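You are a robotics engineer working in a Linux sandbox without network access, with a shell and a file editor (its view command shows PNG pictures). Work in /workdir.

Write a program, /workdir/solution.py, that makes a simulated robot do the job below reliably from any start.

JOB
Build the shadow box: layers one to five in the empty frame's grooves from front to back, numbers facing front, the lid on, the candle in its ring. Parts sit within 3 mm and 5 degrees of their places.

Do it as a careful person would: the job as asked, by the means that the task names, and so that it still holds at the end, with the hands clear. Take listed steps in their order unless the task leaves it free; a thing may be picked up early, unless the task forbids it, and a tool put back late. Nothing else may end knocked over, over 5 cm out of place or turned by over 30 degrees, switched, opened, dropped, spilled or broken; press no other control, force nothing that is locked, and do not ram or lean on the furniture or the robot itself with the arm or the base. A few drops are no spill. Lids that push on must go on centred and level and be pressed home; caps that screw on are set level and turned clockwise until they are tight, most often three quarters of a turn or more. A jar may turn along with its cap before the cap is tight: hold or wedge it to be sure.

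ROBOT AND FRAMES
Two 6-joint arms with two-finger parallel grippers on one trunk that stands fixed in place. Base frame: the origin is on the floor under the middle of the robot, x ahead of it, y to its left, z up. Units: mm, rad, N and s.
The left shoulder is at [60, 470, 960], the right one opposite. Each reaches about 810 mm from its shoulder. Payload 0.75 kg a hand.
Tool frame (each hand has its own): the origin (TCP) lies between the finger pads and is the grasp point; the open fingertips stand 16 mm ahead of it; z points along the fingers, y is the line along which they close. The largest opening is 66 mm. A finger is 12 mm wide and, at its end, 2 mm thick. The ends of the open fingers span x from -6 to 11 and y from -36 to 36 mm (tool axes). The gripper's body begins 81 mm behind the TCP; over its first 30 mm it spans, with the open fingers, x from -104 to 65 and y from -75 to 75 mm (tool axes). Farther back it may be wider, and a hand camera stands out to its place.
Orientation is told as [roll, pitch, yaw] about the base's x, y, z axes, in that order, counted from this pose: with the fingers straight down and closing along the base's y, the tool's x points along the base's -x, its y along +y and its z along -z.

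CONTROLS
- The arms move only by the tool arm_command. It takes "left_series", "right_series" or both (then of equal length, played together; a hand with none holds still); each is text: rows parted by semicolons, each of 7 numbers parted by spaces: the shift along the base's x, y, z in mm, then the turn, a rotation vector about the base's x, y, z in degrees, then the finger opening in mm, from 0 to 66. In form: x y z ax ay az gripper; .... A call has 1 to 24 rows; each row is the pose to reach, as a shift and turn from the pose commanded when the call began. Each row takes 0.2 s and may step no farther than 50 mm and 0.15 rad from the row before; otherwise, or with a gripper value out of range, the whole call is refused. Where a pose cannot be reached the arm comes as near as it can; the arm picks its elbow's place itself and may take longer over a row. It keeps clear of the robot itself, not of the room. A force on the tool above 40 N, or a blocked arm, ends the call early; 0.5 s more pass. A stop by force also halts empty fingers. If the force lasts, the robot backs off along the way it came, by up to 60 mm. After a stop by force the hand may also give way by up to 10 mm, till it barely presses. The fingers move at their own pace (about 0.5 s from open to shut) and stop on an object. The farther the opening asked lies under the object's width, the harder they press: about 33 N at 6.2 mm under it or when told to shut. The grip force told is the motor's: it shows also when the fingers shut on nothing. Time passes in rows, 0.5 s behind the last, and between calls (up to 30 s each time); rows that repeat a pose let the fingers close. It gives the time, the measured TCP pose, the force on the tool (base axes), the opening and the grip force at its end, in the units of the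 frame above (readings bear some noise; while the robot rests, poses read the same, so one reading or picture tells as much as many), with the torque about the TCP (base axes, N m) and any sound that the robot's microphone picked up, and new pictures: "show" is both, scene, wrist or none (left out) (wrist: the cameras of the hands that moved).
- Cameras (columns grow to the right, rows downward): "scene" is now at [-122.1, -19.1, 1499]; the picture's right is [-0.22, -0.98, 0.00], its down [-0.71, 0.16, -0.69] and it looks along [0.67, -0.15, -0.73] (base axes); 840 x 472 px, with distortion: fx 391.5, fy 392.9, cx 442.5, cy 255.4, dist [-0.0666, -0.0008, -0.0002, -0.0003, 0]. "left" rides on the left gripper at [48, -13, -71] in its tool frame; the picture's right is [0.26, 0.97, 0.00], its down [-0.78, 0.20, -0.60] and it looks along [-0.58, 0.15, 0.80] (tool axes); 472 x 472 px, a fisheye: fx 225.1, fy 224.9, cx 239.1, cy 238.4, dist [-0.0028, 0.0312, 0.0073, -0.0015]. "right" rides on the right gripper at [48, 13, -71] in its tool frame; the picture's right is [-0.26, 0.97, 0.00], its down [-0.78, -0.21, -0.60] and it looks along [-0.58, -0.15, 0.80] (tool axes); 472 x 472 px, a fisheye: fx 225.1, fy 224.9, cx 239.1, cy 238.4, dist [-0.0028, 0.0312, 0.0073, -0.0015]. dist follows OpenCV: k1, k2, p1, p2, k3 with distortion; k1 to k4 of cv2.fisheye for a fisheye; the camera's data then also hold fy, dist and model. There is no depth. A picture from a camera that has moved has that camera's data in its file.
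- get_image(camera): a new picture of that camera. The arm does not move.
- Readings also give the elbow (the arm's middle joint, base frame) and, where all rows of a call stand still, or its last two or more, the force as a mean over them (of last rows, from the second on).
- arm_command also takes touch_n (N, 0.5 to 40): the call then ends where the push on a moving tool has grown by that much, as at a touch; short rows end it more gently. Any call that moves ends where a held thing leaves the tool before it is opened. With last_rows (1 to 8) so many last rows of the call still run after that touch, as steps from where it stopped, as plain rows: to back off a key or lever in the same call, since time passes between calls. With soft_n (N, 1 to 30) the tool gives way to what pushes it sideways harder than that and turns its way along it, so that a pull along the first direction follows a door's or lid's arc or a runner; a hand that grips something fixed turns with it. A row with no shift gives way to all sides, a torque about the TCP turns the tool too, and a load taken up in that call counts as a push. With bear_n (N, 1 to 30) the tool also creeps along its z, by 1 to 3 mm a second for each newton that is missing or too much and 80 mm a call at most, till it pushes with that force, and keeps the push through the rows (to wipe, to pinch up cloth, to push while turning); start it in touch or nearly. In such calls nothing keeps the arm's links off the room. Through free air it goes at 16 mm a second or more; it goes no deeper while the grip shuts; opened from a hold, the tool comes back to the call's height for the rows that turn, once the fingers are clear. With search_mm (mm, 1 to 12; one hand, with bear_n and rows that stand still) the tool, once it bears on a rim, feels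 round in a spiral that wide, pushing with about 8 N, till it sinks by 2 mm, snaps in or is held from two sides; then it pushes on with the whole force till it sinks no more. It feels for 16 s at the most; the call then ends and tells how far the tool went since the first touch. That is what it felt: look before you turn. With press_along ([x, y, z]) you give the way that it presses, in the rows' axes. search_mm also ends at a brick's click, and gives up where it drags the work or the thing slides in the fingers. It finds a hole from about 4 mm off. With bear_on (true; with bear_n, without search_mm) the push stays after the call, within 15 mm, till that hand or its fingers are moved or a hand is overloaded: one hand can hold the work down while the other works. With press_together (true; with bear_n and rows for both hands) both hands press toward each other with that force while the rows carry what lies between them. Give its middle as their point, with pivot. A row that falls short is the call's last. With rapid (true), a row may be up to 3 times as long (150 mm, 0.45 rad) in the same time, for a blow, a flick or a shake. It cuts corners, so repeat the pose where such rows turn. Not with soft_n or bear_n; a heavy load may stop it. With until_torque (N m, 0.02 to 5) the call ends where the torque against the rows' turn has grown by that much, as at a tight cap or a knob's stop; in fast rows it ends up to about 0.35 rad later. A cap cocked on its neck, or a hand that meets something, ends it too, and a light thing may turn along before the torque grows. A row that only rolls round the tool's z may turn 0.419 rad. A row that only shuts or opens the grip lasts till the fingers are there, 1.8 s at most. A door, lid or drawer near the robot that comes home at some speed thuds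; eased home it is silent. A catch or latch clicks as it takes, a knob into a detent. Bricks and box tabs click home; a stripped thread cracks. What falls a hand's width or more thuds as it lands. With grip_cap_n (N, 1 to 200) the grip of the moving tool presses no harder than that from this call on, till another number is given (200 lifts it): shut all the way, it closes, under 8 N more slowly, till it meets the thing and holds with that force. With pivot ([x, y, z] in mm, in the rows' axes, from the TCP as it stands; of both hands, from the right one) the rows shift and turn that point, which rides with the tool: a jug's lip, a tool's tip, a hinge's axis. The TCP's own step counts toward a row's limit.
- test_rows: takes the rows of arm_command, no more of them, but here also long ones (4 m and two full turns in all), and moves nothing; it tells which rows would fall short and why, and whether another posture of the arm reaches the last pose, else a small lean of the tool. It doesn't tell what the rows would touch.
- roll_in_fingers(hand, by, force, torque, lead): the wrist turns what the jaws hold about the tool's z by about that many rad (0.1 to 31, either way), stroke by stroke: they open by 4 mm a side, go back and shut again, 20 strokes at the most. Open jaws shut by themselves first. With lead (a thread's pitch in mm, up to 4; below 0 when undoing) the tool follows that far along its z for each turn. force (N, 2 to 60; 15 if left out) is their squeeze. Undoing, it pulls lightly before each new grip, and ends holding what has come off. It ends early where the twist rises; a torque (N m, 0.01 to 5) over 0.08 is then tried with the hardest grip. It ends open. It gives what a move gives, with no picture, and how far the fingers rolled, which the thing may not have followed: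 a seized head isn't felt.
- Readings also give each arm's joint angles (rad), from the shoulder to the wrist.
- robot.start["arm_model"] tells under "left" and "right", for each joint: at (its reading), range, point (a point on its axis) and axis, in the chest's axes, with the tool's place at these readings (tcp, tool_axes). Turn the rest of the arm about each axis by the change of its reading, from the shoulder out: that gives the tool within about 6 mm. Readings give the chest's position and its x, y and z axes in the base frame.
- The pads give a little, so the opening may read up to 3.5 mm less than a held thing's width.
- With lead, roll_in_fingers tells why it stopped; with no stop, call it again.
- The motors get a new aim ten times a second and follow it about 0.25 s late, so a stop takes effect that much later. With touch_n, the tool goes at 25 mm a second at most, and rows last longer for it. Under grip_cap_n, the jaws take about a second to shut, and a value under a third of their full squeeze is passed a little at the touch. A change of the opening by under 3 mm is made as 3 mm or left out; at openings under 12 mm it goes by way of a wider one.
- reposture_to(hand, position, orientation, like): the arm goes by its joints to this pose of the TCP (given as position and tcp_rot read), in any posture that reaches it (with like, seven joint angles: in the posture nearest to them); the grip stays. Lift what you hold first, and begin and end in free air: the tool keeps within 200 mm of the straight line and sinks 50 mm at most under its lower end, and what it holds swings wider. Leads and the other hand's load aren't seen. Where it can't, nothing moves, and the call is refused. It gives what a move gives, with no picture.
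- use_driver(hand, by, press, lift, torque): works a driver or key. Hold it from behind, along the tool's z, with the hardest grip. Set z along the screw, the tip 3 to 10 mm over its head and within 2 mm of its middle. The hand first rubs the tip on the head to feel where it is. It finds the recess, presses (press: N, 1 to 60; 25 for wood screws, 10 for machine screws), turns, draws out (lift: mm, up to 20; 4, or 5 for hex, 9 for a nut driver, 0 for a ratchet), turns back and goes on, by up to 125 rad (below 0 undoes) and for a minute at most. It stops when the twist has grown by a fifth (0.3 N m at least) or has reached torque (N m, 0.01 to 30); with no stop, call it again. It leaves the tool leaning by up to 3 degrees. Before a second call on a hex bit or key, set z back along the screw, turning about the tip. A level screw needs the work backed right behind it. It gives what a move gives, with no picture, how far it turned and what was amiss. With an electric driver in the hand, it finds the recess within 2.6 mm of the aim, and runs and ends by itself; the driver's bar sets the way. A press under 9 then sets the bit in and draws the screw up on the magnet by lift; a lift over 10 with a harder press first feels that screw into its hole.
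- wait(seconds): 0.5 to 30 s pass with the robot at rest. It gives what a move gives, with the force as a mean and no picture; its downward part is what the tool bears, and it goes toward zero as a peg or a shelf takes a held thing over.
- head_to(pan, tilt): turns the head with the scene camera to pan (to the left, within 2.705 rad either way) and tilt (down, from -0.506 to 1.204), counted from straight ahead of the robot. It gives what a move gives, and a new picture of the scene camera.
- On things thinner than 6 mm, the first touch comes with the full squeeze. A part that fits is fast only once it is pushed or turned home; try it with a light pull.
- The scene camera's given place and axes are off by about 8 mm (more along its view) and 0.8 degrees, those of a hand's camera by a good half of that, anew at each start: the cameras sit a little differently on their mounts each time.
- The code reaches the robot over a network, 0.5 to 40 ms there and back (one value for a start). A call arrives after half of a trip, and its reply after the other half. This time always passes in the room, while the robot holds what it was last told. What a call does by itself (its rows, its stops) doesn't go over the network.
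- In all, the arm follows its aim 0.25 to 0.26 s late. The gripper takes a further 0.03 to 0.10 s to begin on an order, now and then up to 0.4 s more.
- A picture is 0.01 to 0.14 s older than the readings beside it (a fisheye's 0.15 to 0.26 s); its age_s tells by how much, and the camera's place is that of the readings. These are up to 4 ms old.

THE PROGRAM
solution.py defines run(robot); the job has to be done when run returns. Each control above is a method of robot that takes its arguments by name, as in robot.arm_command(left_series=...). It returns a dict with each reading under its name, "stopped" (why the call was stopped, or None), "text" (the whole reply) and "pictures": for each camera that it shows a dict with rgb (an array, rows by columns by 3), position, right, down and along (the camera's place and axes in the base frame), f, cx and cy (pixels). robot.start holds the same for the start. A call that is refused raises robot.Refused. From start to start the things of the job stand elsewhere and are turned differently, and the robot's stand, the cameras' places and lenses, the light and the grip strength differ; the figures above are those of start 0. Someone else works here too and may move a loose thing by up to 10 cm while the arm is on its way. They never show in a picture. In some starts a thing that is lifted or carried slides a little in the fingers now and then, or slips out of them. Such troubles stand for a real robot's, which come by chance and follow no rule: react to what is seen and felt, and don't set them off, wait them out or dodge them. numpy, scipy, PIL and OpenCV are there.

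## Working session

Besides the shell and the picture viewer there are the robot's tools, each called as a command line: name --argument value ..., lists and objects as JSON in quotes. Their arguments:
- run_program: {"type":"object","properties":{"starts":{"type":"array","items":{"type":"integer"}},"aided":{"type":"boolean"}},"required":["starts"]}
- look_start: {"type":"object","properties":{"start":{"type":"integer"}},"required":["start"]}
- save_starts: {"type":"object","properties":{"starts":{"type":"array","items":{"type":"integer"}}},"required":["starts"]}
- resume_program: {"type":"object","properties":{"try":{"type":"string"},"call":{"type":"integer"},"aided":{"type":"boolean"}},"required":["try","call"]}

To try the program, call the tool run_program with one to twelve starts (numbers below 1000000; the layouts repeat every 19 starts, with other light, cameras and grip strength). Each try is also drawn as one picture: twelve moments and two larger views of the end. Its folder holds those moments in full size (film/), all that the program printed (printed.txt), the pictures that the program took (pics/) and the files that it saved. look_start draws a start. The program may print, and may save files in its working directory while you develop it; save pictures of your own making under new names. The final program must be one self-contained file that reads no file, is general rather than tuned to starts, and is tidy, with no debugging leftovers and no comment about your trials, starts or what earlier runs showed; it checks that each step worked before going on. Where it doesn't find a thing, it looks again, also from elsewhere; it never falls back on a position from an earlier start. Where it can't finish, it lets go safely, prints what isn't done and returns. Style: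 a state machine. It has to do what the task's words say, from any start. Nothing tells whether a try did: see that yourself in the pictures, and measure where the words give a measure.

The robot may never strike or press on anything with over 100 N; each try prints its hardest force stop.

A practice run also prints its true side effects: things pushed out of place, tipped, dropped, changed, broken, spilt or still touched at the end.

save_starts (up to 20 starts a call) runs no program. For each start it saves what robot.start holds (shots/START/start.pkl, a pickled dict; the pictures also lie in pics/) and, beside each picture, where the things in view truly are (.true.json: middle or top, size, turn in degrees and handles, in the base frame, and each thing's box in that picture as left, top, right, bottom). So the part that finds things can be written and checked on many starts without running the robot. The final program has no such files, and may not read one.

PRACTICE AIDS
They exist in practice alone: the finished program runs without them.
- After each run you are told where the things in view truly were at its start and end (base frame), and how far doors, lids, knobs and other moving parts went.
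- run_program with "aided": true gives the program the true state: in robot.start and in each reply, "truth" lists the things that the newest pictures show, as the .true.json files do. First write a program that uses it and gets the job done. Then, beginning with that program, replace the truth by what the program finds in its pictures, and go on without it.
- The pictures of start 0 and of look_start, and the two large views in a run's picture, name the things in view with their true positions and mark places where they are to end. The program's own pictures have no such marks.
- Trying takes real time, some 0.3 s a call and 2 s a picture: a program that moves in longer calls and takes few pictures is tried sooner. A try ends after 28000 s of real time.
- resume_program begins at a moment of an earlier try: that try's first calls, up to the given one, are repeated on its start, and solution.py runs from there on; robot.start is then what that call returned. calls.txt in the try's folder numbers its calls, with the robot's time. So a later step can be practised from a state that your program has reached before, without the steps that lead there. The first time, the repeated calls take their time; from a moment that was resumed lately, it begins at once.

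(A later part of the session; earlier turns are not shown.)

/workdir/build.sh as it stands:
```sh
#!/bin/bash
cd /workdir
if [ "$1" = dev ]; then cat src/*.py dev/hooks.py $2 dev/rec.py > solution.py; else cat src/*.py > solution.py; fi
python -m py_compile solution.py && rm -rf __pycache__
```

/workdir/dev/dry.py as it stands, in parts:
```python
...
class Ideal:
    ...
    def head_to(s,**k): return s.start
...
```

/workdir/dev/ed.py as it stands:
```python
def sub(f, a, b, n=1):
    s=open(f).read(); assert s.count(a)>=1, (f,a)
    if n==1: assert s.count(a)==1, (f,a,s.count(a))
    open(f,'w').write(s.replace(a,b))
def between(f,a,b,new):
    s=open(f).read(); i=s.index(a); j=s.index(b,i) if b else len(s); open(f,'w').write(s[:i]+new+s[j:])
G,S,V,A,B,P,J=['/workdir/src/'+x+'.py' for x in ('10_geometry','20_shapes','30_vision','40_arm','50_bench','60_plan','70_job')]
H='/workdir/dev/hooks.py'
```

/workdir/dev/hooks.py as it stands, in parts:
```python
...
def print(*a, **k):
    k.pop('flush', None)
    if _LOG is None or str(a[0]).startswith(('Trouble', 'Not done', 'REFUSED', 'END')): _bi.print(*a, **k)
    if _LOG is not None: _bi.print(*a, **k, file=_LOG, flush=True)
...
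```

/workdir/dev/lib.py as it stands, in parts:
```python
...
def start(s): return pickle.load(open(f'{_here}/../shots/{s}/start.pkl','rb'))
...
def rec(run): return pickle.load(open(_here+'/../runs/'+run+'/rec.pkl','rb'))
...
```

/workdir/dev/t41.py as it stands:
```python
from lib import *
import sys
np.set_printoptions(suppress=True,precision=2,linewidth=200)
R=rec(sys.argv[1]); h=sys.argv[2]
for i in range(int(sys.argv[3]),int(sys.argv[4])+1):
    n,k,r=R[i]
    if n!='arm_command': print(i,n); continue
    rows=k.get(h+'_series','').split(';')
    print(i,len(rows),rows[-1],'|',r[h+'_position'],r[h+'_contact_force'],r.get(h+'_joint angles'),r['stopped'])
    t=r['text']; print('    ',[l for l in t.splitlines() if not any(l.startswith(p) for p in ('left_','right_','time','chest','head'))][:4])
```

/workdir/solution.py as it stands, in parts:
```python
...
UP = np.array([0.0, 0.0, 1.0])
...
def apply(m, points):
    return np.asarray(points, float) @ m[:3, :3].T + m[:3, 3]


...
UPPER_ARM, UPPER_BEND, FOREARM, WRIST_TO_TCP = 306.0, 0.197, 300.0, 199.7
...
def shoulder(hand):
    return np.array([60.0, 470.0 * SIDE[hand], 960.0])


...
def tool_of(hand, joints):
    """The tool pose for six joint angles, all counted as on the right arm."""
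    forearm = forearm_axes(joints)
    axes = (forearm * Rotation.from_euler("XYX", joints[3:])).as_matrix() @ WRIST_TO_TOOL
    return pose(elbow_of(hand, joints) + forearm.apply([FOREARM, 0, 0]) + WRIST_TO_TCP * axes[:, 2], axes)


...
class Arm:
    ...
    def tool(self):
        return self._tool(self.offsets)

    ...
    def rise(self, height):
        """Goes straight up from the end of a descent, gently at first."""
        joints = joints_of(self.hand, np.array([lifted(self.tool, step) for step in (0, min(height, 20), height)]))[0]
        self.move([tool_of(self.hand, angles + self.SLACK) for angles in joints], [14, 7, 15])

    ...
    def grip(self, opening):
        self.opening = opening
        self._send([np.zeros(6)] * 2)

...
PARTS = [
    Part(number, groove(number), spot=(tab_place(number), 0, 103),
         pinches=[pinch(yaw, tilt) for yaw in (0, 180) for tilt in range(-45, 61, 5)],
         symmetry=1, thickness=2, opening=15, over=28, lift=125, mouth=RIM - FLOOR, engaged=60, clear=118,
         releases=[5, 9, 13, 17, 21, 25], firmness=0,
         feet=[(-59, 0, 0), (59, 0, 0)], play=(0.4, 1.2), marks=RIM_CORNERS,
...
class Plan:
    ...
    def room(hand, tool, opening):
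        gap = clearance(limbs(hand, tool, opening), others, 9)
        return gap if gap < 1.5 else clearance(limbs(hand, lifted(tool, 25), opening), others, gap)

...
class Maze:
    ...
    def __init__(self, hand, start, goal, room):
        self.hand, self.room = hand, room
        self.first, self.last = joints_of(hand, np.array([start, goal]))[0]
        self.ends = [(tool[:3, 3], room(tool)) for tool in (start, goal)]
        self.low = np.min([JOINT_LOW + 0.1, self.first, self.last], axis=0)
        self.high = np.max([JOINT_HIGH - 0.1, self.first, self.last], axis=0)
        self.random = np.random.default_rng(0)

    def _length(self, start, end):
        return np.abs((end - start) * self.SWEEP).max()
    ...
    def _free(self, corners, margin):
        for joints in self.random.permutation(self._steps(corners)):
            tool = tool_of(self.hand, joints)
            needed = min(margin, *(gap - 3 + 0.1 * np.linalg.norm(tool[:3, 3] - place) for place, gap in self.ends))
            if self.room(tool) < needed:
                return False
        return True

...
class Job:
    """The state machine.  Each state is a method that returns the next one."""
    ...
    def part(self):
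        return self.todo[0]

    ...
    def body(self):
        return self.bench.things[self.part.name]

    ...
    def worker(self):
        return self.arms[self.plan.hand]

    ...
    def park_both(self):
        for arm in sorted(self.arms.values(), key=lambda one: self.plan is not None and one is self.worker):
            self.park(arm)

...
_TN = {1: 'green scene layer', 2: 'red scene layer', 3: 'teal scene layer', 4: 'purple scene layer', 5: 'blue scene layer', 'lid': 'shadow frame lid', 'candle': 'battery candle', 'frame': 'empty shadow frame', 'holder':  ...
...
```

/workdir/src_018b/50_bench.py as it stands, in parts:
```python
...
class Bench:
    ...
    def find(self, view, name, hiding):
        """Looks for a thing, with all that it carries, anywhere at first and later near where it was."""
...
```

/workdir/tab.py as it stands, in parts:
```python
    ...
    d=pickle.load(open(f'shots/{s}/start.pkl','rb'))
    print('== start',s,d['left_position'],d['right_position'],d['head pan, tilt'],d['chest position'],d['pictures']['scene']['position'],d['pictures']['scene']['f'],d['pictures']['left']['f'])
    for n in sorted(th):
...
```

run_program --starts '[100,101,102,103,104,105,106,107,108,109,110,111]'

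```text
start 100: the program ran to its end; ended at 834 s after 339 calls; force stops 0; side effects: none; picture: runs/020_start100/film.png
truly, at the start (base frame, mm): empty shadow frame middle [342.0, 28.0, 802.0], turned 164.0 degrees; green scene layer middle [351.0, 215.0, 813.0], turned -90.0 degrees; red scene layer middle [411.0, 215.0, 813.0], turned -90.0 degrees; teal scene layer middle [291.0, 215.0, 813.0], turned -90.0 degrees; purple scene layer middle [381.0, 215.0, 813.0], turned -90.0 degrees; blue scene layer middle [315.0, 215.0, 813.0], turned -90.0 degrees; shadow frame lid middle [308.0, -147.0, 775.0], turned -90.0 degrees; battery candle middle [421.0, -131.0, 793.0], turned 1.0 degrees; teal project mat middle [348.0, -10.0, 744.0], turned -90.0 degrees; glued sample scene middle [388.0, -322.0, 825.0], turned -90.0 degrees; rubber stamp middle [540.0, -190.0, 753.0], turned -84.0 degrees; card blank middle [570.0, 50.0, 741.0], turned -86.0 degrees; rubber stamp middle [600.0, -120.0, 753.0], turned -90.0 degrees; slotted layer holder middle [348.0, 215.0, 760.0], turned -90.0 degrees; card scrap middle [530.0, 250.0, 741.0], turned -170.0 degrees; envelope middle [560.0, -340.0, 741.0], turned -88.0 degrees
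truly, at the end (base frame, mm): empty shadow frame middle [343.0, 28.0, 802.0], turned 164.0 degrees; shadow frame lid middle [350.0, 52.0, 874.0], turned -16.0 degrees; battery candle middle [333.0, -5.0, 805.0], turned 113.0 degrees; glued sample scene middle [389.0, -322.0, 825.0], turned -90.0 degrees; slotted layer holder middle [348.0, 215.0, 760.0], turned -90.0 degrees; card blank middle [560.0, 410.0, 741.0], turned -91.0 degrees; card blank middle [560.0, 570.0, 741.0], turned -88.0 degrees; powdered card middle [570.0, -520.0, 741.0], turned -92.0 degrees
Trouble with the lid: the right arm stopped: stopped in row 9 (right hand): the held thing left the tool; the commanded pose is now the measured one
END 340 calls

start 101: the program ran to its end; ended at 812 s after 322 calls; force stops 0; side effects: none; picture: runs/020_start101/film.png
truly, at the start (base frame, mm): empty shadow frame middle [336.0, -134.0, 802.0], turned -89.0 degrees; green scene layer middle [344.0, 51.0, 813.0], turned -89.0 degrees; red scene layer middle [404.0, 52.0, 813.0], turned -89.0 degrees; teal scene layer middle [283.0, 50.0, 813.0], turned -89.0 degrees; purple scene layer middle [373.0, 52.0, 813.0], turned -89.0 degrees; blue scene layer middle [308.0, 51.0, 813.0], turned -89.0 degrees; shadow frame lid middle [307.0, -311.0, 775.0], turned -89.0 degrees; battery candle middle [406.0, -293.0, 793.0], turned -179.0 degrees; slotted layer holder middle [341.0, 51.0, 760.0], turned -89.0 degrees; glued sample scene middle [390.0, -485.0, 825.0], turned -89.0 degrees; teal project mat middle [344.0, -174.0, 744.0], turned -89.0 degrees; rubber stamp middle [540.0, -340.0, 753.0], turned -84.0 degrees; card scrap middle [530.0, 100.0, 741.0], turned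 -170.0 degrees; rubber stamp middle [600.0, -270.0, 753.0], turned -90.0 degrees; card blank middle [570.0, -100.0, 741.0], turned -86.0 degrees; envelope middle [560.0, -490.0, 741.0], turned -88.0 degrees
truly, at the end (base frame, mm): empty shadow frame middle [336.0, -133.0, 802.0], turned -89.0 degrees; green scene layer middle [293.0, -134.0, 817.0], turned -89.0 degrees; red scene layer middle [303.0, -135.0, 817.0], turned -89.0 degrees; teal scene layer middle [312.0, -133.0, 817.0], turned -89.0 degrees; shadow frame lid middle [311.0, -134.0, 874.0], turned -89.0 degrees; battery candle middle [370.0, -133.0, 805.0], turned 60.0 degrees; glued sample scene middle [390.0, -485.0, 825.0], turned -89.0 degrees; envelope middle [560.0, -490.0, 741.0], turned -88.0 degrees; card blank middle [560.0, 420.0, 741.0], turned -88.0 degrees; rubber stamp middle [540.0, -340.0, 753.0], turned -84.0 degrees; card scrap middle [570.0, 590.0, 741.0], turned -80.0 degrees
END 323 calls

start 102: the program ran to its end; ended at 900 s after 343 calls; force stops 0; side effects: none; picture: runs/020_start102/film.png
truly, at the start (base frame, mm): empty shadow frame middle [388.0, -111.0, 802.0], turned -90.0 degrees; green scene layer middle [398.0, 74.0, 813.0], turned -90.0 degrees; red scene layer middle [458.0, 75.0, 813.0], turned -90.0 degrees; teal scene layer middle [338.0, 74.0, 813.0], turned -90.0 degrees; purple scene layer middle [428.0, 75.0, 813.0], turned -90.0 degrees; blue scene layer middle [363.0, 74.0, 813.0], turned -90.0 degrees; shadow frame lid middle [356.0, -288.0, 775.0], turned -90.0 degrees; battery candle middle [456.0, -270.0, 793.0], turned -180.0 degrees; slotted layer holder middle [395.0, 74.0, 760.0], turned -90.0 degrees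; teal project mat middle [396.0, -151.0, 744.0], turned -90.0 degrees; card scrap middle [580.0, 100.0, 741.0], turned -170.0 degrees; glued sample scene middle [437.0, -462.0, 825.0], turned -90.0 degrees; card blank middle [620.0, -100.0, 741.0], turned -86.0 degrees; card blank middle [610.0, 260.0, 741.0], turned -91.0 degrees; ink cube middle [690.0, 120.0, 755.0], turned -100.0 degrees
truly, at the end (base frame, mm): empty shadow frame middle [388.0, -110.0, 802.0], turned -90.0 degrees; green scene layer middle [345.0, -110.0, 817.0], turned -90.0 degrees; red scene layer middle [355.0, -110.0, 817.0], turned -90.0 degrees; teal scene layer middle [365.0, -111.0, 817.0], turned -90.0 degrees; shadow frame lid middle [364.0, -111.0, 874.0], turned 90.0 degrees; battery candle middle [423.0, -111.0, 805.0], turned 82.0 degrees; glued sample scene middle [437.0, -462.0, 825.0], turned -90.0 degrees
truly, parts that move: dies drawer slides from 0 (shut) to 304 (open) mm: 0 at the start, 0 to 0 on the way, 0 at the end
END 344 calls

start 103: the program ran to its end; ended at 883 s after 347 calls; force stops 0; side effects: none; picture: runs/020_start103/film.png
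truly, at the start (base frame, mm): empty shadow frame middle [293.0, 65.0, 802.0], turned -89.0 degrees; green scene layer middle [302.0, 250.0, 813.0], turned -89.0 degrees; red scene layer middle [362.0, 251.0, 813.0], turned -89.0 degrees; teal scene layer middle [241.0, 250.0, 813.0], turned -89.0 degrees; purple scene layer middle [331.0, 251.0, 813.0], turned -89.0 degrees; blue scene layer middle [266.0, 250.0, 813.0], turned -89.0 degrees; shadow frame lid middle [262.0, -112.0, 775.0], turned -89.0 degrees; battery candle middle [362.0, -94.0, 793.0], turned -179.0 degrees; teal project mat middle [301.0, 25.0, 744.0], turned -89.0 degrees; slotted layer holder middle [299.0, 250.0, 760.0], turned -89.0 degrees; glued sample scene middle [344.0, -286.0, 825.0], turned -89.0 degrees; card scrap middle [480.0, 250.0, 741.0], turned -170.0 degrees; rubber stamp middle [490.0, -190.0, 753.0], turned -84.0 degrees; card blank middle [520.0, 50.0, 741.0], turned -86.0 degrees; rubber stamp middle [550.0, -120.0, 753.0], turned -90.0 degrees; card blank middle [510.0, 410.0, 741.0], turned -91.0 degrees
truly, at the end (base frame, mm): empty shadow frame middle [293.0, 65.0, 802.0], turned -89.0 degrees; green scene layer middle [250.0, 66.0, 817.0], turned -89.0 degrees; red scene layer middle [260.0, 66.0, 817.0], turned -89.0 degrees; teal scene layer middle [269.0, 65.0, 817.0], turned -89.0 degrees; shadow frame lid middle [268.0, 66.0, 874.0], turned -89.0 degrees; battery candle middle [327.0, 66.0, 805.0], turned 62.0 degrees; glued sample scene middle [344.0, -286.0, 825.0], turned -89.0 degrees; slotted layer holder middle [299.0, 250.0, 760.0], turned -89.0 degrees; powdered card middle [520.0, -520.0, 741.0], turned -92.0 degrees; card blank middle [510.0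, 570.0, 741.0], turned -88.0 degrees; card blank middle [510.0, 410.0, 741.0], turned -91.0 degrees; envelope middle [510.0, -340.0, 741.0], turned -88.0 degrees; card base middle [520.0, -690.0, 741.0], turned -87.0 degrees
Trouble with layer 4: the right arm stopped: it fell short
Trouble with layer 5: the right arm stopped: it fell short
END 348 calls

start 104: the program ran to its end; ended at 943 s after 354 calls; force stops 0; side effects: none; picture: runs/020_start104/film.png
truly, at the start (base frame, mm): empty shadow frame middle [292.0, 136.0, 802.0], turned -90.0 degrees; green scene layer middle [301.0, 322.0, 813.0], turned -90.0 degrees; red scene layer middle [361.0, 322.0, 813.0], turned -90.0 degrees; teal scene layer middle [241.0, 321.0, 813.0], turned -90.0 degrees; purple scene layer middle [331.0, 322.0, 813.0], turned -90.0 degrees; blue scene layer middle [265.0, 321.0, 813.0], turned -90.0 degrees; shadow frame lid middle [261.0, -41.0, 775.0], turned -90.0 degrees; battery candle middle [361.0, -23.0, 793.0], turned -180.0 degrees; teal project mat middle [300.0, 97.0, 744.0], turned -90.0 degrees; glued sample scene middle [343.0, -215.0, 825.0], turned -90.0 degrees; slotted layer holder middle [298.0, 322.0, 760.0], turned -90.0 degrees; card blank middle [510.0, 460.0, 741.0], turned -91.0 degrees; card scrap middle [480.0, 300.0, 741.0], turned -170.0 degrees; card blank middle [520.0, 100.0, 741.0], turned -86.0 degrees; rubber stamp middle [490.0, -140.0, 753.0], turned -84.0 degrees; rubber stamp middle [550.0, -70.0, 753.0], turned -90.0 degrees
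truly, at the end (base frame, mm): empty shadow frame middle [292.0, 136.0, 802.0], turned -90.0 degrees; green scene layer middle [248.0, 137.0, 817.0], turned -90.0 degrees; red scene layer middle [259.0, 136.0, 817.0], turned -90.0 degrees; teal scene layer middle [269.0, 136.0, 817.0], turned -90.0 degrees; shadow frame lid middle [267.0, 136.0, 874.0], turned -90.0 degrees; battery candle middle [326.0, 137.0, 805.0], turned 61.0 degrees; slotted layer holder middle [298.0, 322.0, 760.0], turned -90.0 degrees; glued sample scene middle [343.0, -215.0, 825.0], turned -90.0 degrees; card blank middle [510.0, 460.0, 741.0], turned -91.0 degrees; powdered card middle [520.0, -470.0, 741.0], turned -92.0 degrees; card blank middle [510.0, 620.0, 741.0], turned -88.0 degrees; card scrap middle [480.0, 300.0, 741.0], turned -170.0 degrees; card base middle [520.0, -640.0, 741.0], turned -87.0 degrees; envelope middle [510.0, -290.0, 741.0], turned -88.0 degrees
END 355 calls

start 105: the program ran to its end; ended at 805 s after 319 calls; force stops 0; side effects: none; picture: runs/020_start105/film.png
truly, at the start (base frame, mm): empty shadow frame middle [341.0, -56.0, 802.0], turned -89.0 degrees; green scene layer middle [349.0, 129.0, 813.0], turned -89.0 degrees; red scene layer middle [409.0, 130.0, 813.0], turned -89.0 degrees; teal scene layer middle [289.0, 128.0, 813.0], turned -89.0 degrees; purple scene layer middle [379.0, 129.0, 813.0], turned -89.0 degrees; blue scene layer middle [314.0, 128.0, 813.0], turned -89.0 degrees; shadow frame lid middle [311.0, -234.0, 775.0], turned -89.0 degrees; battery candle middle [411.0, -215.0, 793.0], turned -179.0 degrees; teal project mat middle [349.0, -96.0, 744.0], turned -89.0 degrees; slotted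 layer holder middle [346.0, 129.0, 760.0], turned -89.0 degrees; glued sample scene middle [394.0, -408.0, 825.0], turned -89.0 degrees; rubber stamp middle [540.0, -290.0, 753.0], turned -84.0 degrees; card blank middle [570.0, -50.0, 741.0], turned -86.0 degrees; rubber stamp middle [600.0, -220.0, 753.0], turned -90.0 degrees; card scrap middle [530.0, 150.0, 741.0], turned -170.0 degrees
truly, at the end (base frame, mm): empty shadow frame middle [341.0, -56.0, 802.0], turned -89.0 degrees; green scene layer middle [297.0, -57.0, 817.0], turned -89.0 degrees; red scene layer middle [307.0, -57.0, 817.0], turned -89.0 degrees; teal scene layer middle [318.0, -56.0, 817.0], turned -90.0 degrees; shadow frame lid middle [317.0, -56.0, 874.0], turned 91.0 degrees; battery candle middle [376.0, -56.0, 805.0], turned -158.0 degrees; glued sample scene middle [394.0, -408.0, 825.0], turned -89.0 degrees; card blank middle [560.0, 470.0, 741.0], turned -88.0 degrees; envelope middle [560.0, -440.0, 741.0], turned -88.0 degrees
END 320 calls

start 106: the program ran to its end; ended at 745 s after 308 calls; force stops 0; side effects: none; picture: runs/020_start106/film.png
truly, at the start (base frame, mm): empty shadow frame middle [294.0, -28.0, 802.0], turned -91.0 degrees; green scene layer middle [307.0, 157.0, 813.0], turned -91.0 degrees; red scene layer middle [367.0, 156.0, 813.0], turned -91.0 degrees; teal scene layer middle [247.0, 158.0, 813.0], turned -91.0 degrees; purple scene layer middle [337.0, 157.0, 813.0], turned -91.0 degrees; blue scene layer middle [271.0, 157.0, 813.0], turned -91.0 degrees; shadow frame lid middle [260.0, -205.0, 775.0], turned -91.0 degrees; battery candle middle [360.0, -189.0, 793.0], turned 179.0 degrees; slotted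 layer holder middle [304.0, 157.0, 760.0], turned -91.0 degrees; teal project mat middle [302.0, -68.0, 744.0], turned -91.0 degrees; card scrap middle [480.0, 200.0, 741.0], turned -170.0 degrees; rubber stamp middle [490.0, -240.0, 753.0], turned -84.0 degrees; ink cube middle [590.0, 220.0, 755.0], turned -100.0 degrees; rubber stamp middle [550.0, -170.0, 753.0], turned -90.0 degrees; glued sample scene middle [339.0, -380.0, 825.0], turned -91.0 degrees; card blank middle [520.0, 0.0, 741.0], turned -86.0 degrees
truly, at the end (base frame, mm): empty shadow frame middle [295.0, -28.0, 802.0], turned -90.0 degrees; green scene layer middle [251.0, -28.0, 817.0], turned -90.0 degrees; red scene layer middle [261.0, -28.0, 817.0], turned -90.0 degrees; teal scene layer middle [271.0, -28.0, 817.0], turned -90.0 degrees; shadow frame lid middle [270.0, -28.0, 874.0], turned 90.0 degrees; battery candle middle [329.0, -29.0, 805.0], turned -145.0 degrees; glued sample scene middle [339.0, -380.0, 825.0], turned -91.0 degrees; card blank middle [510.0, 520.0, 741.0], turned -88.0 degrees; card blank middle [510.0, 360.0, 741.0], turned -91.0 degrees; powdered card middle [520.0, -570.0, 741.0], turned -92.0 degrees; envelope middle [510.0, -390.0, 741.0], turned -88.0 degrees; card scrap middle [520.0, 690.0, 741.0], turned -80.0 degrees; slotted layer holder middle [304.0, 157.0, 760.0], turned -91.0 degrees
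truly, parts that move: stamp platform lid turns from 0 (shut) to 168 (open) degrees: -0.8 at the start, -0.8 to -0.8 on the way, -0.8 at the end
END 309 calls

start 107: the program ran to its end; ended at 784 s after 321 calls; force stops 0; side effects: none; picture: runs/020_start107/film.png
truly, at the start (base frame, mm): empty shadow frame middle [290.0, -35.0, 802.0], turned -89.0 degrees; green scene layer middle [298.0, 150.0, 813.0], turned -89.0 degrees; red scene layer middle [358.0, 151.0, 813.0], turned -89.0 degrees; teal scene layer middle [238.0, 149.0, 813.0], turned -89.0 degrees; purple scene layer middle [328.0, 150.0, 813.0], turned -89.0 degrees; blue scene layer middle [262.0, 149.0, 813.0], turned -89.0 degrees; shadow frame lid middle [260.0, -213.0, 775.0], turned -89.0 degrees; battery candle middle [360.0, -194.0, 793.0], turned -179.0 degrees; slotted layer holder middle [295.0, 150.0, 760.0], turned -89.0 degrees; card scrap middle [480.0, 200.0, 741.0], turned -170.0 degrees; teal project mat middle [298.0, -75.0, 744.0], turned -89.0 degrees; ink cube middle [590.0, 220.0, 755.0], turned -100.0 degrees; glued sample scene middle [344.0, -386.0, 825.0], turned -89.0 degrees; rubber stamp middle [490.0, -240.0, 753.0], turned -84.0 degrees; card blank middle [510.0, 360.0, 741.0], turned -91.0 degrees; rubber stamp middle [550.0, -170.0, 753.0], turned -90.0 degrees
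truly, at the end (base frame, mm): empty shadow frame middle [290.0, -35.0, 802.0], turned -89.0 degrees; green scene layer middle [246.0, -35.0, 817.0], turned -89.0 degrees; red scene layer middle [257.0, -36.0, 817.0], turned -89.0 degrees; teal scene layer middle [267.0, -36.0, 817.0], turned -89.0 degrees; shadow frame lid middle [266.0, -35.0, 874.0], turned -89.0 degrees; battery candle middle [324.0, -35.0, 805.0], turned 70.0 degrees; glued sample scene middle [344.0, -386.0, 825.0], turned -89.0 degrees; card blank middle [510.0, 520.0, 741.0], turned -88.0 degrees; card blank middle [510.0, 360.0, 741.0], turned -91.0 degrees; powdered card middle [520.0, -570.0, 741.0], turned -92.0 degrees; envelope middle [510.0, -390.0, 741.0], turned -88.0 degrees; slotted layer holder middle [295.0, 149.0, 760.0], turned -89.0 degrees; card scrap middle [520.0, 690.0, 741.0], turned -80.0 degrees
END 322 calls

start 108: the program ran to its end; ended at 824 s after 328 calls; force stops 0; side effects: none; picture: runs/020_start108/film.png
truly, at the start (base frame, mm): empty shadow frame middle [385.0, -94.0, 802.0], turned -89.0 degrees; green scene layer middle [392.0, 91.0, 813.0], turned -89.0 degrees; red scene layer middle [452.0, 92.0, 813.0], turned -89.0 degrees; teal scene layer middle [332.0, 90.0, 813.0], turned -89.0 degrees; purple scene layer middle [422.0, 91.0, 813.0], turned -89.0 degrees; blue scene layer middle [357.0, 90.0, 813.0], turned -89.0 degrees; shadow frame lid middle [355.0, -272.0, 775.0], turned -89.0 degrees; battery candle middle [455.0, -253.0, 793.0], turned -179.0 degrees; slotted layer holder middle [389.0, 91.0, 760.0], turned -89.0 degrees; card scrap middle [580.0, 150.0, 741.0], turned -170.0 degrees; teal project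 mat middle [393.0, -134.0, 744.0], turned -89.0 degrees; glued sample scene middle [439.0, -445.0, 825.0], turned -89.0 degrees; card blank middle [610.0, 310.0, 741.0], turned -91.0 degrees; card blank middle [620.0, -50.0, 741.0], turned -86.0 degrees; ink cube middle [690.0, 170.0, 755.0], turned -100.0 degrees
truly, at the end (base frame, mm): empty shadow frame middle [385.0, -94.0, 802.0], turned -89.0 degrees; green scene layer middle [341.0, -95.0, 817.0], turned -89.0 degrees; red scene layer middle [352.0, -94.0, 817.0], turned -89.0 degrees; teal scene layer middle [362.0, -95.0, 817.0], turned -89.0 degrees; shadow frame lid middle [361.0, -94.0, 874.0], turned 91.0 degrees; battery candle middle [419.0, -94.0, 805.0], turned 87.0 degrees; glued sample scene middle [439.0, -445.0, 825.0], turned -89.0 degrees
truly, parts that move: dies drawer slides from 0 (shut) to 304 (open) mm: 0 at the start, 0 to 0 on the way, 0 at the end
END 329 calls

start 109: the program ran to its end; ended at 768 s after 315 calls; force stops 0; side effects: none; picture: runs/020_start109/film.png
truly, at the start (base frame, mm): empty shadow frame middle [341.0, 6.0, 802.0], turned 148.0 degrees; green scene layer middle [353.0, 184.0, 813.0], turned -90.0 degrees; red scene layer middle [413.0, 184.0, 813.0], turned -90.0 degrees; teal scene layer middle [293.0, 183.0, 813.0], turned -90.0 degrees; purple scene layer middle [383.0, 184.0, 813.0], turned -90.0 degrees; blue scene layer middle [317.0, 183.0, 813.0], turned -90.0 degrees; shadow frame lid middle [312.0, -179.0, 775.0], turned -90.0 degrees; battery candle middle [412.0, -161.0, 793.0], turned -180.0 degrees; teal project mat middle [351.0, -41.0, 744.0], turned -90.0 degrees; rubber stamp middle [540.0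, -190.0, 753.0], turned -84.0 degrees; slotted layer holder middle [350.0, 184.0, 760.0], turned -90.0 degrees; glued sample scene middle [394.0, -353.0, 825.0], turned -90.0 degrees; rubber stamp middle [600.0, -120.0, 753.0], turned -90.0 degrees; card blank middle [570.0, 50.0, 741.0], turned -86.0 degrees; card scrap middle [530.0, 250.0, 741.0], turned -170.0 degrees; envelope middle [560.0, -340.0, 741.0], turned -88.0 degrees
truly, at the end (base frame, mm): empty shadow frame middle [341.0, 6.0, 802.0], turned 148.0 degrees; shadow frame lid middle [355.0, 27.0, 874.0], turned -32.0 degrees; battery candle middle [323.0, -24.0, 805.0], turned -52.0 degrees; glued sample scene middle [394.0, -353.0, 825.0], turned -90.0 degrees; slotted layer holder middle [350.0, 184.0, 760.0], turned -90.0 degrees; card blank middle [560.0, 410.0, 741.0], turned -91.0 degrees; card blank middle [560.0, 570.0, 741.0], turned -88.0 degrees; powdered card middle [570.0, -520.0, 741.0], turned -92.0 degrees
END 316 calls

start 110: the program ran to its end; ended at 822 s after 327 calls; force stops 0; side effects: none; picture: runs/020_start110/film.png
truly, at the start (base frame, mm): empty shadow frame middle [316.0, -7.0, 802.0], turned 136.0 degrees; green scene layer middle [347.0, 162.0, 813.0], turned -90.0 degrees; red scene layer middle [407.0, 162.0, 813.0], turned -90.0 degrees; teal scene layer middle [287.0, 163.0, 813.0], turned -90.0 degrees; purple scene layer middle [377.0, 162.0, 813.0], turned -90.0 degrees; blue scene layer middle [312.0, 162.0, 813.0], turned -90.0 degrees; shadow frame lid middle [302.0, -200.0, 775.0], turned -90.0 degrees; battery candle middle [402.0, -183.0, 793.0], turned 180.0 degrees; slotted layer holder middle [344.0,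 162.0, 760.0], turned -90.0 degrees; card scrap middle [530.0, 250.0, 741.0], turned -170.0 degrees; teal project mat middle [343.0, -63.0, 744.0], turned -90.0 degrees; card blank middle [570.0, 50.0, 741.0], turned -86.0 degrees; ink cube middle [640.0, 270.0, 755.0], turned -100.0 degrees; card blank middle [560.0, 410.0, 741.0], turned -91.0 degrees; glued sample scene middle [382.0, -375.0, 825.0], turned -90.0 degrees; rubber stamp middle [540.0, -190.0, 753.0], turned -84.0 degrees
truly, at the end (base frame, mm): empty shadow frame middle [316.0, -7.0, 802.0], turned 136.0 degrees; shadow frame lid middle [334.0, 11.0, 874.0], turned 136.0 degrees; battery candle middle [292.0, -31.0, 805.0], turned -40.0 degrees; glued sample scene middle [382.0, -375.0, 825.0], turned -90.0 degrees; card blank middle [560.0, 570.0, 741.0], turned -88.0 degrees; card blank middle [560.0, 410.0, 741.0], turned -91.0 degrees; powdered card middle [570.0, -520.0, 741.0], turned -92.0 degrees; slotted layer holder middle [343.0, 163.0, 760.0], turned -90.0 degrees
END 328 calls

start 111: the program ran to its end; ended at 1194 s after 426 calls; force stops 0; side effects: none; picture: runs/020_start111/film.png
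truly, at the start (base frame, mm): empty shadow frame middle [341.0, 30.0, 802.0], turned -90.0 degrees; green scene layer middle [351.0, 215.0, 813.0], turned -90.0 degrees; red scene layer middle [411.0, 215.0, 813.0], turned -90.0 degrees; teal scene layer middle [291.0, 215.0, 813.0], turned -90.0 degrees; purple scene layer middle [381.0, 215.0, 813.0], turned -90.0 degrees; blue scene layer middle [315.0, 215.0, 813.0], turned -90.0 degrees; shadow frame lid middle [308.0, -147.0, 775.0], turned -90.0 degrees; battery candle middle [408.0, -130.0, 793.0], turned 180.0 degrees; slotted layer holder middle [348.0, 215.0, 760.0], turned -90.0 degrees; teal project mat middle [348.0, -10.0, 744.0], turned -90.0 degrees; card scrap middle [530.0, 250.0, 741.0], turned -170.0 degrees; glued sample scene middle [388.0, -322.0, 825.0], turned -90.0 degrees; card blank middle [570.0, 50.0, 741.0], turned -86.0 degrees; ink cube middle [640.0, 270.0, 755.0], turned -100.0 degrees; card blank middle [560.0, 410.0, 741.0], turned -91.0 degrees; rubber stamp middle [540.0, -190.0, 753.0], turned -84.0 degrees
truly, at the end (base frame, mm): empty shadow frame middle [340.0, 30.0, 802.0], turned -90.0 degrees; green scene layer middle [297.0, 30.0, 817.0], turned -90.0 degrees; red scene layer middle [307.0, 30.0, 817.0], turned -90.0 degrees; teal scene layer middle [317.0, 31.0, 817.0], turned -90.0 degrees; shadow frame lid middle [316.0, 30.0, 874.0], turned 90.0 degrees; battery candle middle [375.0, 30.0, 805.0], turned -110.0 degrees; glued sample scene middle [388.0, -322.0, 825.0], turned -90.0 degrees; slotted layer holder middle [348.0, 215.0, 760.0], turned -90.0 degrees; powdered card middle [570.0, -520.0, 741.0], turned -92.0 degrees; envelope middle [560.0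, -340.0, 741.0], turned -88.0 degrees; card blank middle [560.0, 570.0, 741.0], turned -88.0 degrees; card blank middle [560.0, 410.0, 741.0], turned -91.0 degrees
Trouble with layer 3: the left hand has met something
END 427 calls
```

```bash
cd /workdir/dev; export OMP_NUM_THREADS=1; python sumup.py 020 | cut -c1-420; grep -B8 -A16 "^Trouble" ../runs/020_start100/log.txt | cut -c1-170
```

```text
100 340 calls moved:  minq 76 Fz 7.0 | slide 1[39][3.3, 0.1, 1.8, -0.0, -0.3] ; slide 2[77][-1.5, 0.2, 3.2, -0.3, 5.9] ; slide 5[212][0.7, -0.2, 6.4, 0.2, -2.7] ; slide 5[222][0.5, -0.0, 6.5, 0.1, -7.0] ; the lid: the right arm stopped: stopped in row 9 (right h
101 323 calls moved:  minq 78 Fz 7.6 | slide 2[76][2.5, -0.0, -0.6, 0.1, -4.7]
102 344 calls moved:  minq 78 Fz 10.9 | 
103 348 calls moved:  minq 76 Fz 6.2 | layer 4: the right arm stopped: it fell short ; layer 5: the right arm stopped: it fell short ; slide 5[234][0.6, 0.3, -0.3, -0.2, -4.0]
104 355 calls moved:  minq 66 Fz 9.8 | slide 1[39][-3.7, 0.1, 1.3, 0.1, 9.5]
105 320 calls moved:  minq 75 Fz 7.8 | 
106 309 calls moved:  minq 75 Fz 8.5 | 
107 322 calls moved:  minq 78 Fz 11.1 | 
108 329 calls moved:  minq 77 Fz 10.4 | slide 2[75][-1.4, -0.1, 3.5, 0.2, -7.4]
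109 316 calls moved:  minq 73 Fz 8.7 | 
110 328 calls moved:  minq 0 Fz 8.8 | 
111 427 calls moved:  minq 70 Fz 11.7 | slide 1[35][1.1, 0.1, 2.2, -0.2, -5.6] ; layer 3: the left hand has met something ; slide 3[149][3.4, -0.1, 12.0, 0.2, -1.0] ; slide 5[270][0.0, -0.1, -0.3, 0.0, 6.1] ; slide 5[300][-2.2, -0.0, 0.5, 0.0, 12.8]
      settle x2 right [-0.6 -0.3 -1. ] Fz 2.3
   reg mat 0.97 sample 0.92 frame 0.79 lid 0.90 cam [-0.2 -0.1  0.1  0.2 -0.5  0.5]
   [254] tool-grip [ 0.3 -0.6 24.5] [ 0.1  0.  -0. ]
      settle x1 right [ 0.5 -0.1  0.9] Fz 2.6
   reg mat 1.00 sample 0.82 lid 0.85 candle 0.76 cam [ 0.  -0.1 -0.1  0.  -0.3 -0.1]
   [256] tool-grip [ 0.5 -0.2  0.7] [-0.2  0.  -0.2]
   grip right 0.0 -> 18.8
[257 98s] lift lid
Trouble with the lid: the right arm stopped: stopped in row 9 (right hand): the held thing left the tool; the commanded pose is now the measured one
[258 98s] back_off lid
   grip right 29.0 -> 29.0
   grip right 66.0 -> 66.0
[262 98s] begin lid
[262 98s] survey lid
   reg mat 0.98 sample 0.93 frame 0.84 holder 0.95 cam [  0.1   0.8  -0.6 -10.1   2.7   6.9]
   find lid True [ 300.3 -137.1  775.5] 88
   find candle True [ 413.4 -119.   793. ] 148
[263 101s] choose lid
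   plan right tilt 20 release 0
[263 101s] reach lid
   reg mat 0.87 sample 0.89 frame 0.99 candle 0.99 lid 0.94 cam [ 0.   0.2 -0.  -0.4  1.6 -0.1]
   [265] tool-grip [-2.8 -4.3 72.5] [ 1.1  0.3 -0.7]
[265 102s] grasp lid
      settle x2 right [ 0.9 -0.7  0.2] Fz 2.1
   reg mat 0.98 sample 0.87 lid 0.96 cam [ 0.  -0.2 -0.1  0.9 -0.9  0.8]
```

View /workdir/runs/020_start100/film.png

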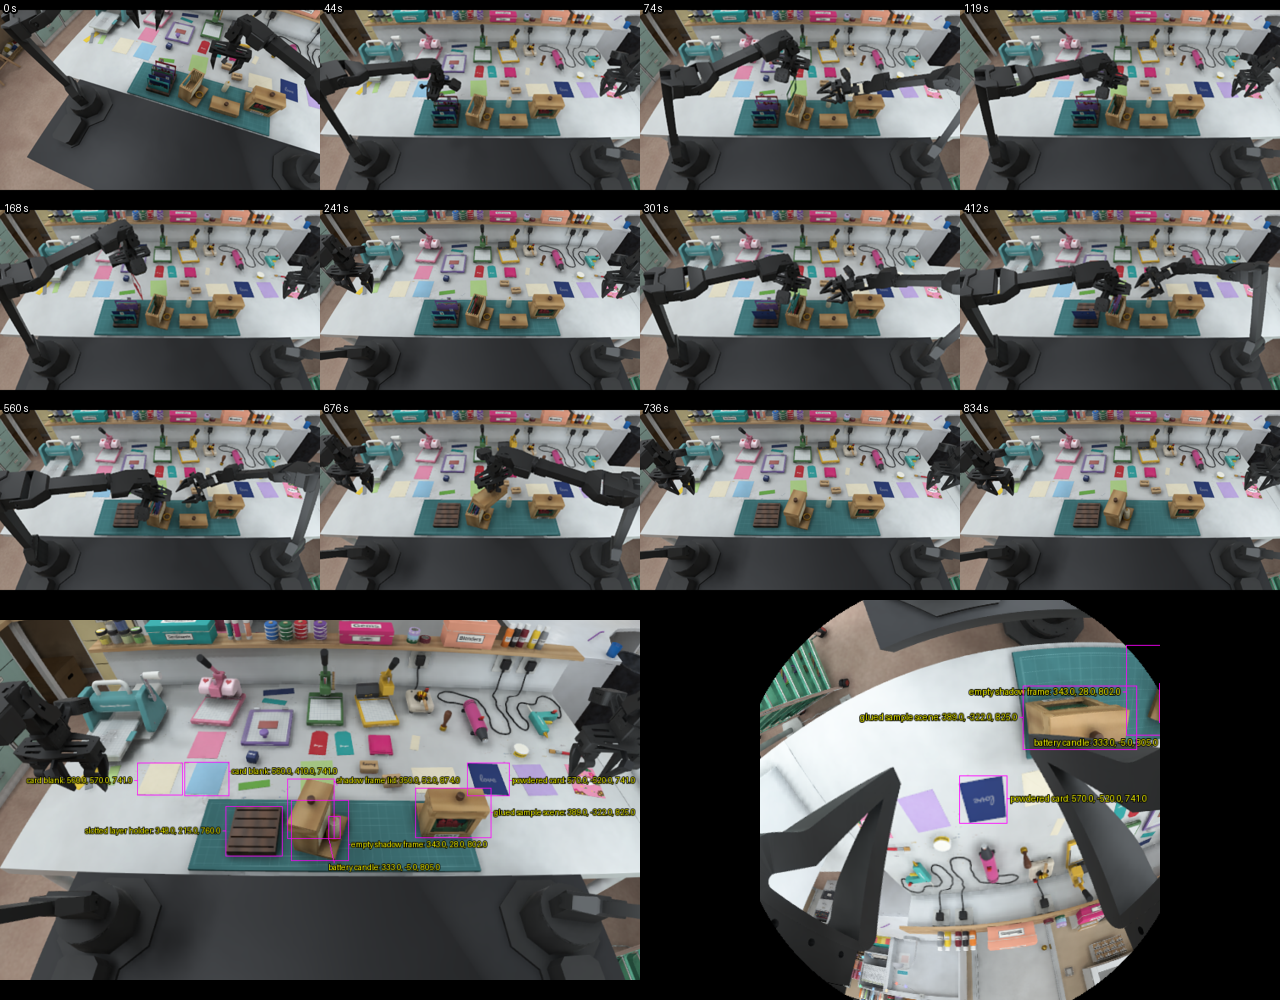

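```bash
cd /workdir/dev && export OMP_NUM_THREADS=1; python t41.py 020_start100 right 257 258 | cut -c1-330; grep -B7 -A7 "^Trouble" ../runs/020_start103/log.txt | cut -c1-170; echo; grep -B16 -A22 "^Trouble" ../runs/020_start111/log.txt | cut -c1-170
```

```text
257 2 0.000 0.000 0.000 0.000 0.000 0.000 0.000 | [310.4, -142.6, 805.1] [-1.3, -2.0, 4.5] [1.087, 0.435, 0.0, 1.936, -0.532, 0.754, 1.721] None
     ["right joints allow a turn about the tool's z of: [1.222, -4.712]"]
258 9 2.428 3.623 73.363 1.532 -0.920 -0.257 0.000 | [311.3, -144.6, 865.1] [-0.3, 0.6, -0.2] [1.086, 0.304, 0.0, 1.899, -0.463, 0.908, 1.62] stopped in row 9 (right hand): the held thing left the tool; the commanded pose is now the measured one
     ["right joints allow a turn about the tool's z of: [1.396, -4.538]", 'stopped in row 9 (right hand): the held thing left the tool; the commanded pose is now the measured one']
   [148] watch q [91, 84, 84] n [301, 288, 127] feet [ 0.6 -0.2 57.4] rot [-0.  -0.3  0.1] hold [-0.8  0.3 -1.8] [-0.1  0.3  0.1]
   inserted to 6.5 [-0.  -0.3  6.5] Fz 2.0 release
[154 62s] release 3
   grip left 12.0 -> 11.5
[156 62s] check 3
   reg mat 0.93 frame 0.87 lid 0.96 candle 0.94 holder 0.82 cam [ 0.1  0.1 -0.2 -1.2  0.2 -0.5]
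   sits True ev 34 q 0.71 n 48 [0.2 0.2 0.1]
Trouble with layer 4: the right arm stopped: it fell short
[159 64s] back_off 4
   grip left 66.0 -> 65.9
[163 64s] begin 4
[163 64s] survey 4
   reg mat 1.00 sample 0.93 frame 0.81 lid 0.96 candle 1.00 holder 0.87 cam [-0.6 -0.1  0.3  2.9 -8.1  9.9]
[164 65s] choose 4
   plan left tilt -0 release 9
--
   [194] watch q [94, 96, 93] n [252, 289, 126] feet [-0.2 -0.1 57.5] rot [-0.2  0.1  0.1] hold [ 0.8 -0.3 -0.3] [ 0.1 -0.2  0.2]
   inserted to 4.9 [ 0.5 -0.1  4.9] Fz 1.0 release
[200 77s] release 4
   grip left 12.0 -> 11.5
[202 77s] check 4
   reg mat 0.95 frame 0.87 lid 0.98 candle 0.95 holder 0.72 cam [-0.  -0.1  0.  -0.3  0.   0. ]
   sits True ev 34 q 0.79 n 42 [ 0.2 -0.5  0.1]
Trouble with layer 5: the right arm stopped: it fell short
[205 78s] back_off 5
   grip left 66.0 -> 65.9
[210 79s] begin 5
[210 79s] survey 5
   reg mat 1.00 sample 0.95 frame 0.82 lid 0.96 candle 1.00 holder 0.92 cam [-0.7 -0.1  0.3  1.7 -8.6  9.7]
[211 80s] choose 5
   plan left tilt 5 release 9

[110 48s] grasp 3
      settle x1 left [ 1.6 -2.1  2.3] Fz 2.2
   reg mat 0.53 frame 0.83 holder 0.93 cam [ 0.  -0.2 -0.4  1.1 -0.2  1.1]
   [112] tool-grip [ 2.1 -2.6 29.4] [ 0.  -0.6  0.4]
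      settle x2 left [ 0.6 -0.7 -1.4] Fz 1.5
   reg mat 0.53 frame 0.88 holder 0.86 cam [-0.1  0.   0.3 -0.9 -0.2  0.4]
   [115] tool-grip [ 0.4 -0.5 -1.6] [ 0.1 -0.3 -0.1]
   grip left 0.0 -> 0.4
[116 50s] lift 3
[117 50s] carry 3
[118 50s] post_watcher 3
   reg mat 0.99 frame 0.81 lid 0.96 candle 1.00 holder 0.90 cam [-0.2  0.  -0.  -0.3  1.1 -0.2]
   [124] watch q [83, 88, 94] n [304, 230, 289] feet [ -1.1   2.  144.8] rot [ 0.5 -0.1 -0. ] hold [-0.5 -0.  -1.4] [ 0.1  0.2 -0.2]
[124 54s] align 3
      settle x2 left [ 0.3 -1.   1.9] Fz 2.0
   [128] watch q [81, 82, 97] n [305, 308, 325] feet [  0.3   0.1 119.5] rot [-0.   0.1 -0.2] hold [-0.4 -0.  -1.3] [ 0.2  0.3 -0.2]
Trouble with layer 3: the left hand has met something
[132 56s] back_off 3
[140 57s] begin 3
[140 57s] survey 3
   reg mat 0.97 sample 0.93 frame 0.89 lid 0.94 candle 0.98 holder 0.91 cam [-0.2 -0.1  0.2  1.2 -2.3 -6.3]
[141 58s] carry 3
[143 58s] post_watcher 3
   reg mat 0.99 frame 0.75 lid 0.96 candle 0.63 holder 0.93 cam [-0.1  0.1 -0.  -0.   0.6  0.2]
   [149] watch q [80, 80, 96] n [296, 310, 352] feet [ -6.   -4.8 119.2] rot [-0.3 -0.4  0.5] hold [ 3.4 -0.1 12. ] [ 0.2 -1.  -0.1]
[149 62s] align 3
      settle x2 left [-0.6 -0.8  0.5] Fz 2.0
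   [153] watch q [83, 83, 97] n [297, 335, 341] feet [  1.   -0.5 118.5] rot [-0.  -0.1  0. ] hold [ 3.7  0.  12.4] [ 0.1 -1.1 -0.1]
      settle x9 left [-0.3  0.6  0.9] Fz 1.1
   [164] watch q [80, 82, 93] n [220, 318, 234] feet [-0.5  0.2 99.8] rot [ 0.1 -0.2 -0. ] hold [ 3.6  0.1 12.7] [ 0. -1. -0.]
[164 66s] insert 3
   [171] watch q [81, 82, 91] n [268, 394, 151] feet [-1.1 -0.7 56.9] rot [ 0.   0.1 -0.1] hold [ 3.7  0.1 12.5] [-0. -1. -0.]
   inserted to 11.0 [-0.2 -0.5 11. ] Fz 0.2 release
[176 68s] release 3
   grip left 12.0 -> 12.5
[178 68s] check 3
   reg mat 0.99 frame 0.81 lid 0.97 candle 0.46 holder 0.93 cam [ 0.2  0.   0.1 -0.5 -0.3 -0.3]
   sits True ev 18 q 0.58 n 31 [0.3 0.1 0.3]
   grip left 66.0 -> 66.1
```

```bash
cd /workdir/dev && export OMP_NUM_THREADS=1; python t41.py 020_start103 right 158 162 | cut -c1-330;  python t41.py 020_start103 right 204 207 | cut -c1-330; python - <<'E'
from lib import *
for run,a,b in (('020_start103',140,157),):
    R=rec(run)
    for i in range(a,b):
        n,k,r=R[i]
        if n=='arm_command' and 'right_series' in k: print(i,r['right_position'],r['right_joint angles'])
import re
for d in sorted(glob.glob('../runs/0[12][089]_start*')):
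    R=rec(d.split('/')[-1]); o=[]
    for i,(n,k,r) in enumerate(R):
        if n=='arm_command' and not isinstance(r,str):
            for l in r['text'].splitlines():
                if 'short' in l or 'reach' in l: o.append((i,l[l.find('row'):][:100]))
    if o: print(d,o)
E
```

```text
158 24 28.564 -134.864 423.638 79.188 30.707 -13.154 66.000 | [193.9, -70.2, 1344.2] [-0.7, 1.1, -1.8] [1.555, -0.035, 0.0, 0.948, -0.703, 1.422, -0.621] None
     ["right joints allow a turn about the tool's z of: [3.665, -2.443]"]
159 24 60.139 -240.974 98.677 37.830 10.129 -24.260 66.000 | [186.3, -309.3, 1561.7] [-0.1, 1.4, -4.0] [1.669, -0.447, 0.0, 0.726, -0.826, 1.292, -0.401] None
     ['right hand out of reach, approached as far as the arm can: row 15 (row 15: the arm is stretched; short by 15.0 mm and 0.035 rad)', "right joints allow a turn about the tool's z of: [3.316, -2.618]"]
160 24 134.713 -145.027 -441.461 -26.385 77.440 -55.316 66.000 | [324.2, -461.2, 1118.8] [3.5, 1.2, 2.0] [0.148, -0.475, 0.0, 1.861, -0.154, 1.491, -0.206] None
     ["right joints allow a turn about the tool's z of: [3.142, -2.793]"]
161 7 -61.006 -47.951 -85.231 6.719 17.021 -20.073 66.000 | [260.8, -508.4, 1035.1] [3.3, -1.5, 1.3] [-0.145, -0.487, 0.0, 2.119, -0.044, 1.546, -0.14] None
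     ["right joints allow a turn about the tool's z of: [3.142, -2.793]"]
162 1  | [260.6, -508.4, 1035.0] [3.7, -0.2, 2.1] [-0.145, -0.487, 0.0, 2.119, -0.044, 1.546, -0.14] None
     ["left joints allow a turn about the tool's z of: [2.793, -3.142]"]
204 24 29.435 -133.912 422.388 79.357 30.554 -12.758 66.000 | [194.3, -69.3, 1340.9] [-1.1, -0.2, -2.0] [1.562, -0.038, 0.0, 0.97, -0.726, 1.415, -0.609] None
     ["right joints allow a turn about the tool's z of: [3.665, -2.443]"]
205 24 59.832 -241.896 99.326 38.073 9.866 -24.139 66.000 | [185.0, -311.4, 1559.2] [-0.1, 1.4, -5.5] [2.086, -0.475, 0.0, 0.789, -1.269, 1.37, -0.304] None
     ["right hand out of reach, approached as far as the arm can: row 15 (row 15: the arm can't take that pose from this posture; short by 13.0 mm and 0.035 rad)", "right joints allow a turn about the tool's z of: [3.316, -2.618]"]
206 24 148.512 -57.620 -334.556 -36.373 47.491 -44.355 66.000 | [338.4, -371.4, 1222.2] [3.0, 2.4, 3.2] [0.649, -0.469, 0.0, 1.621, -0.469, 1.473, -0.208] None
     ["right joints allow a turn about the tool's z of: [3.142, -2.793]"]
207 15 -74.225 -133.391 -189.910 17.260 37.170 -43.671 66.000 | [263.2, -507.0, 1032.8] [4.3, -0.1, 0.9] [-0.14, -0.471, 0.0, 2.117, -0.044, 1.545, -0.134] None
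     ["right joints allow a turn about the tool's z of: [3.142, -2.793]"]
../runs/019_start38 [(302, 'row 9 (row 9: the arm is stretched; short by 4.0 mm and 0.07 rad)')]
../runs/020_start103 [(159, 'row 15 (row 15: the arm is stretched; short by 15.0 mm and 0.035 rad)'), (205, "row 15 (row 15: the arm can't take that pose from this posture; short by 13.0 mm and 0.035 rad)")]
```

```bash
cd /workdir/dev && python - <<'E'
from ed import *
sub(P,"""            tool = tool_of(self.hand, joints)
            needed = min(margin, *(gap - 3 + 0.1 * np.linalg.norm(tool[:3, 3] - place) for place, gap in self.ends))
            if self.room(tool) < needed:
                return False""","""            tool = tool_of(self.hand, joints)
            needed = min(margin, *(gap - 3 + 0.1 * np.linalg.norm(tool[:3, 3] - place) for place, gap in self.ends))
            if self._outreach(tool) < self.least_outreach or self.room(tool) < needed:
                return False""")
sub(P,"""        self.random = np.random.default_rng(0)

    def _length""","""        self.least_outreach = min(130, self._outreach(start) - 10, self._outreach(goal) - 10)
        self.random = np.random.default_rng(0)

    def _outreach(self, tool):
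        \"\"\"How far the wrist is from the upright through the shoulder, near which the arm swings wildly.\"\"\"
        return np.linalg.norm((apply(tool, -WRIST_TO_TCP * UP) - shoulder(self.hand))[:2])

    def _length""")
E
cat rec.py; cat > x_drop.py <<'E'

# ---- experiment: let a part go at the first lift, see where it ends
def _drop_run(robot):
    j = Job(robot); rng = np.random.default_rng(int(abs(robot.start['pictures']['scene']['position'][0]) * 1000) + int(robot.start['pictures']['scene']['rgb'].sum()))
    st = j.begin
    while st.__name__ != 'choose': st = st()
    for name in ('candle', [1, 2, 3, 4, 5][rng.integers(5)]):
        j.todo = [p for p in PARTS if p.name == name]; st = j.choose
        while st.__name__ != 'lift': st = st()
        h = rng.uniform(35, 60); j.worker.rise(h); j.worker.grip(j.part.thickness + 4.0); j.hold = None
        j.body.pose = j.origin; j.bench.support.pop(name)
        j.worker.rise(80); j.park_both(); r = robot.head_to(pan=0, tilt=.95)
        _bi.print('DROP', name, round(h), [(t['centre'], t['tilt']) for t in r['truth'] if t['name'] == _TN[name]])
run = _drop_run
E
cd ..; ./build.sh dev dev/x_drop.py; tail -30 solution.py | head -5
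```

```text
# ---- dev only: records all calls
import pickle as _pk, time as _time, traceback as _tb
class _Rec:
    def __init__(s, robot):
        s._r = robot; s.start = robot.start; s.Refused = robot.Refused; s._log = [('start', {}, robot.start)]
    def __getattr__(s, name):
        f = getattr(s._r, name)
        def call(**kw):
            try: r = f(**kw)
            except s.Refused as e:
                s._log.append((name, kw, str(e))); print('REFUSED', name, e); raise
            s._log.append((name, kw, r)); return r
        return call
_run = run
def run(robot):
    global _LOG
    r = _Rec(robot); _LOG = open('log.txt', 'w')
    try:
        if 'RESUME' in globals():
            d = '/workdir/runs/' + RESUME[0]; r._log = _pk.load(open(d + '/rec.pkl', 'rb'))[:RESUME[1] + 1]; r.start = r._log[0][2]
            old = _pk.load(open(d + '/snaps.pkl', 'rb')); _snaps.extend(s for s in old if s['call'] < RESUME[1])
            j = Job(r); state = _restore(j, [s for s in old if s['call'] == RESUME[1]][0])
            if 'experiment' in globals(): experiment(j)
            else: _once(j, state); j.run()
        else: _run(r)
    except Exception: print('END', ''.join(_tb.format_exc().splitlines(True)[-7:]))
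    finally: print('END', len(r._log), 'calls'); _pk.dump(r._log, open('rec.pkl', 'wb')); _pk.dump(_snaps, open('snaps.pkl', 'wb'))
run = _drop_run


# ---- dev only: records all calls
import pickle as _pk, time as _time, traceback as _tb
```

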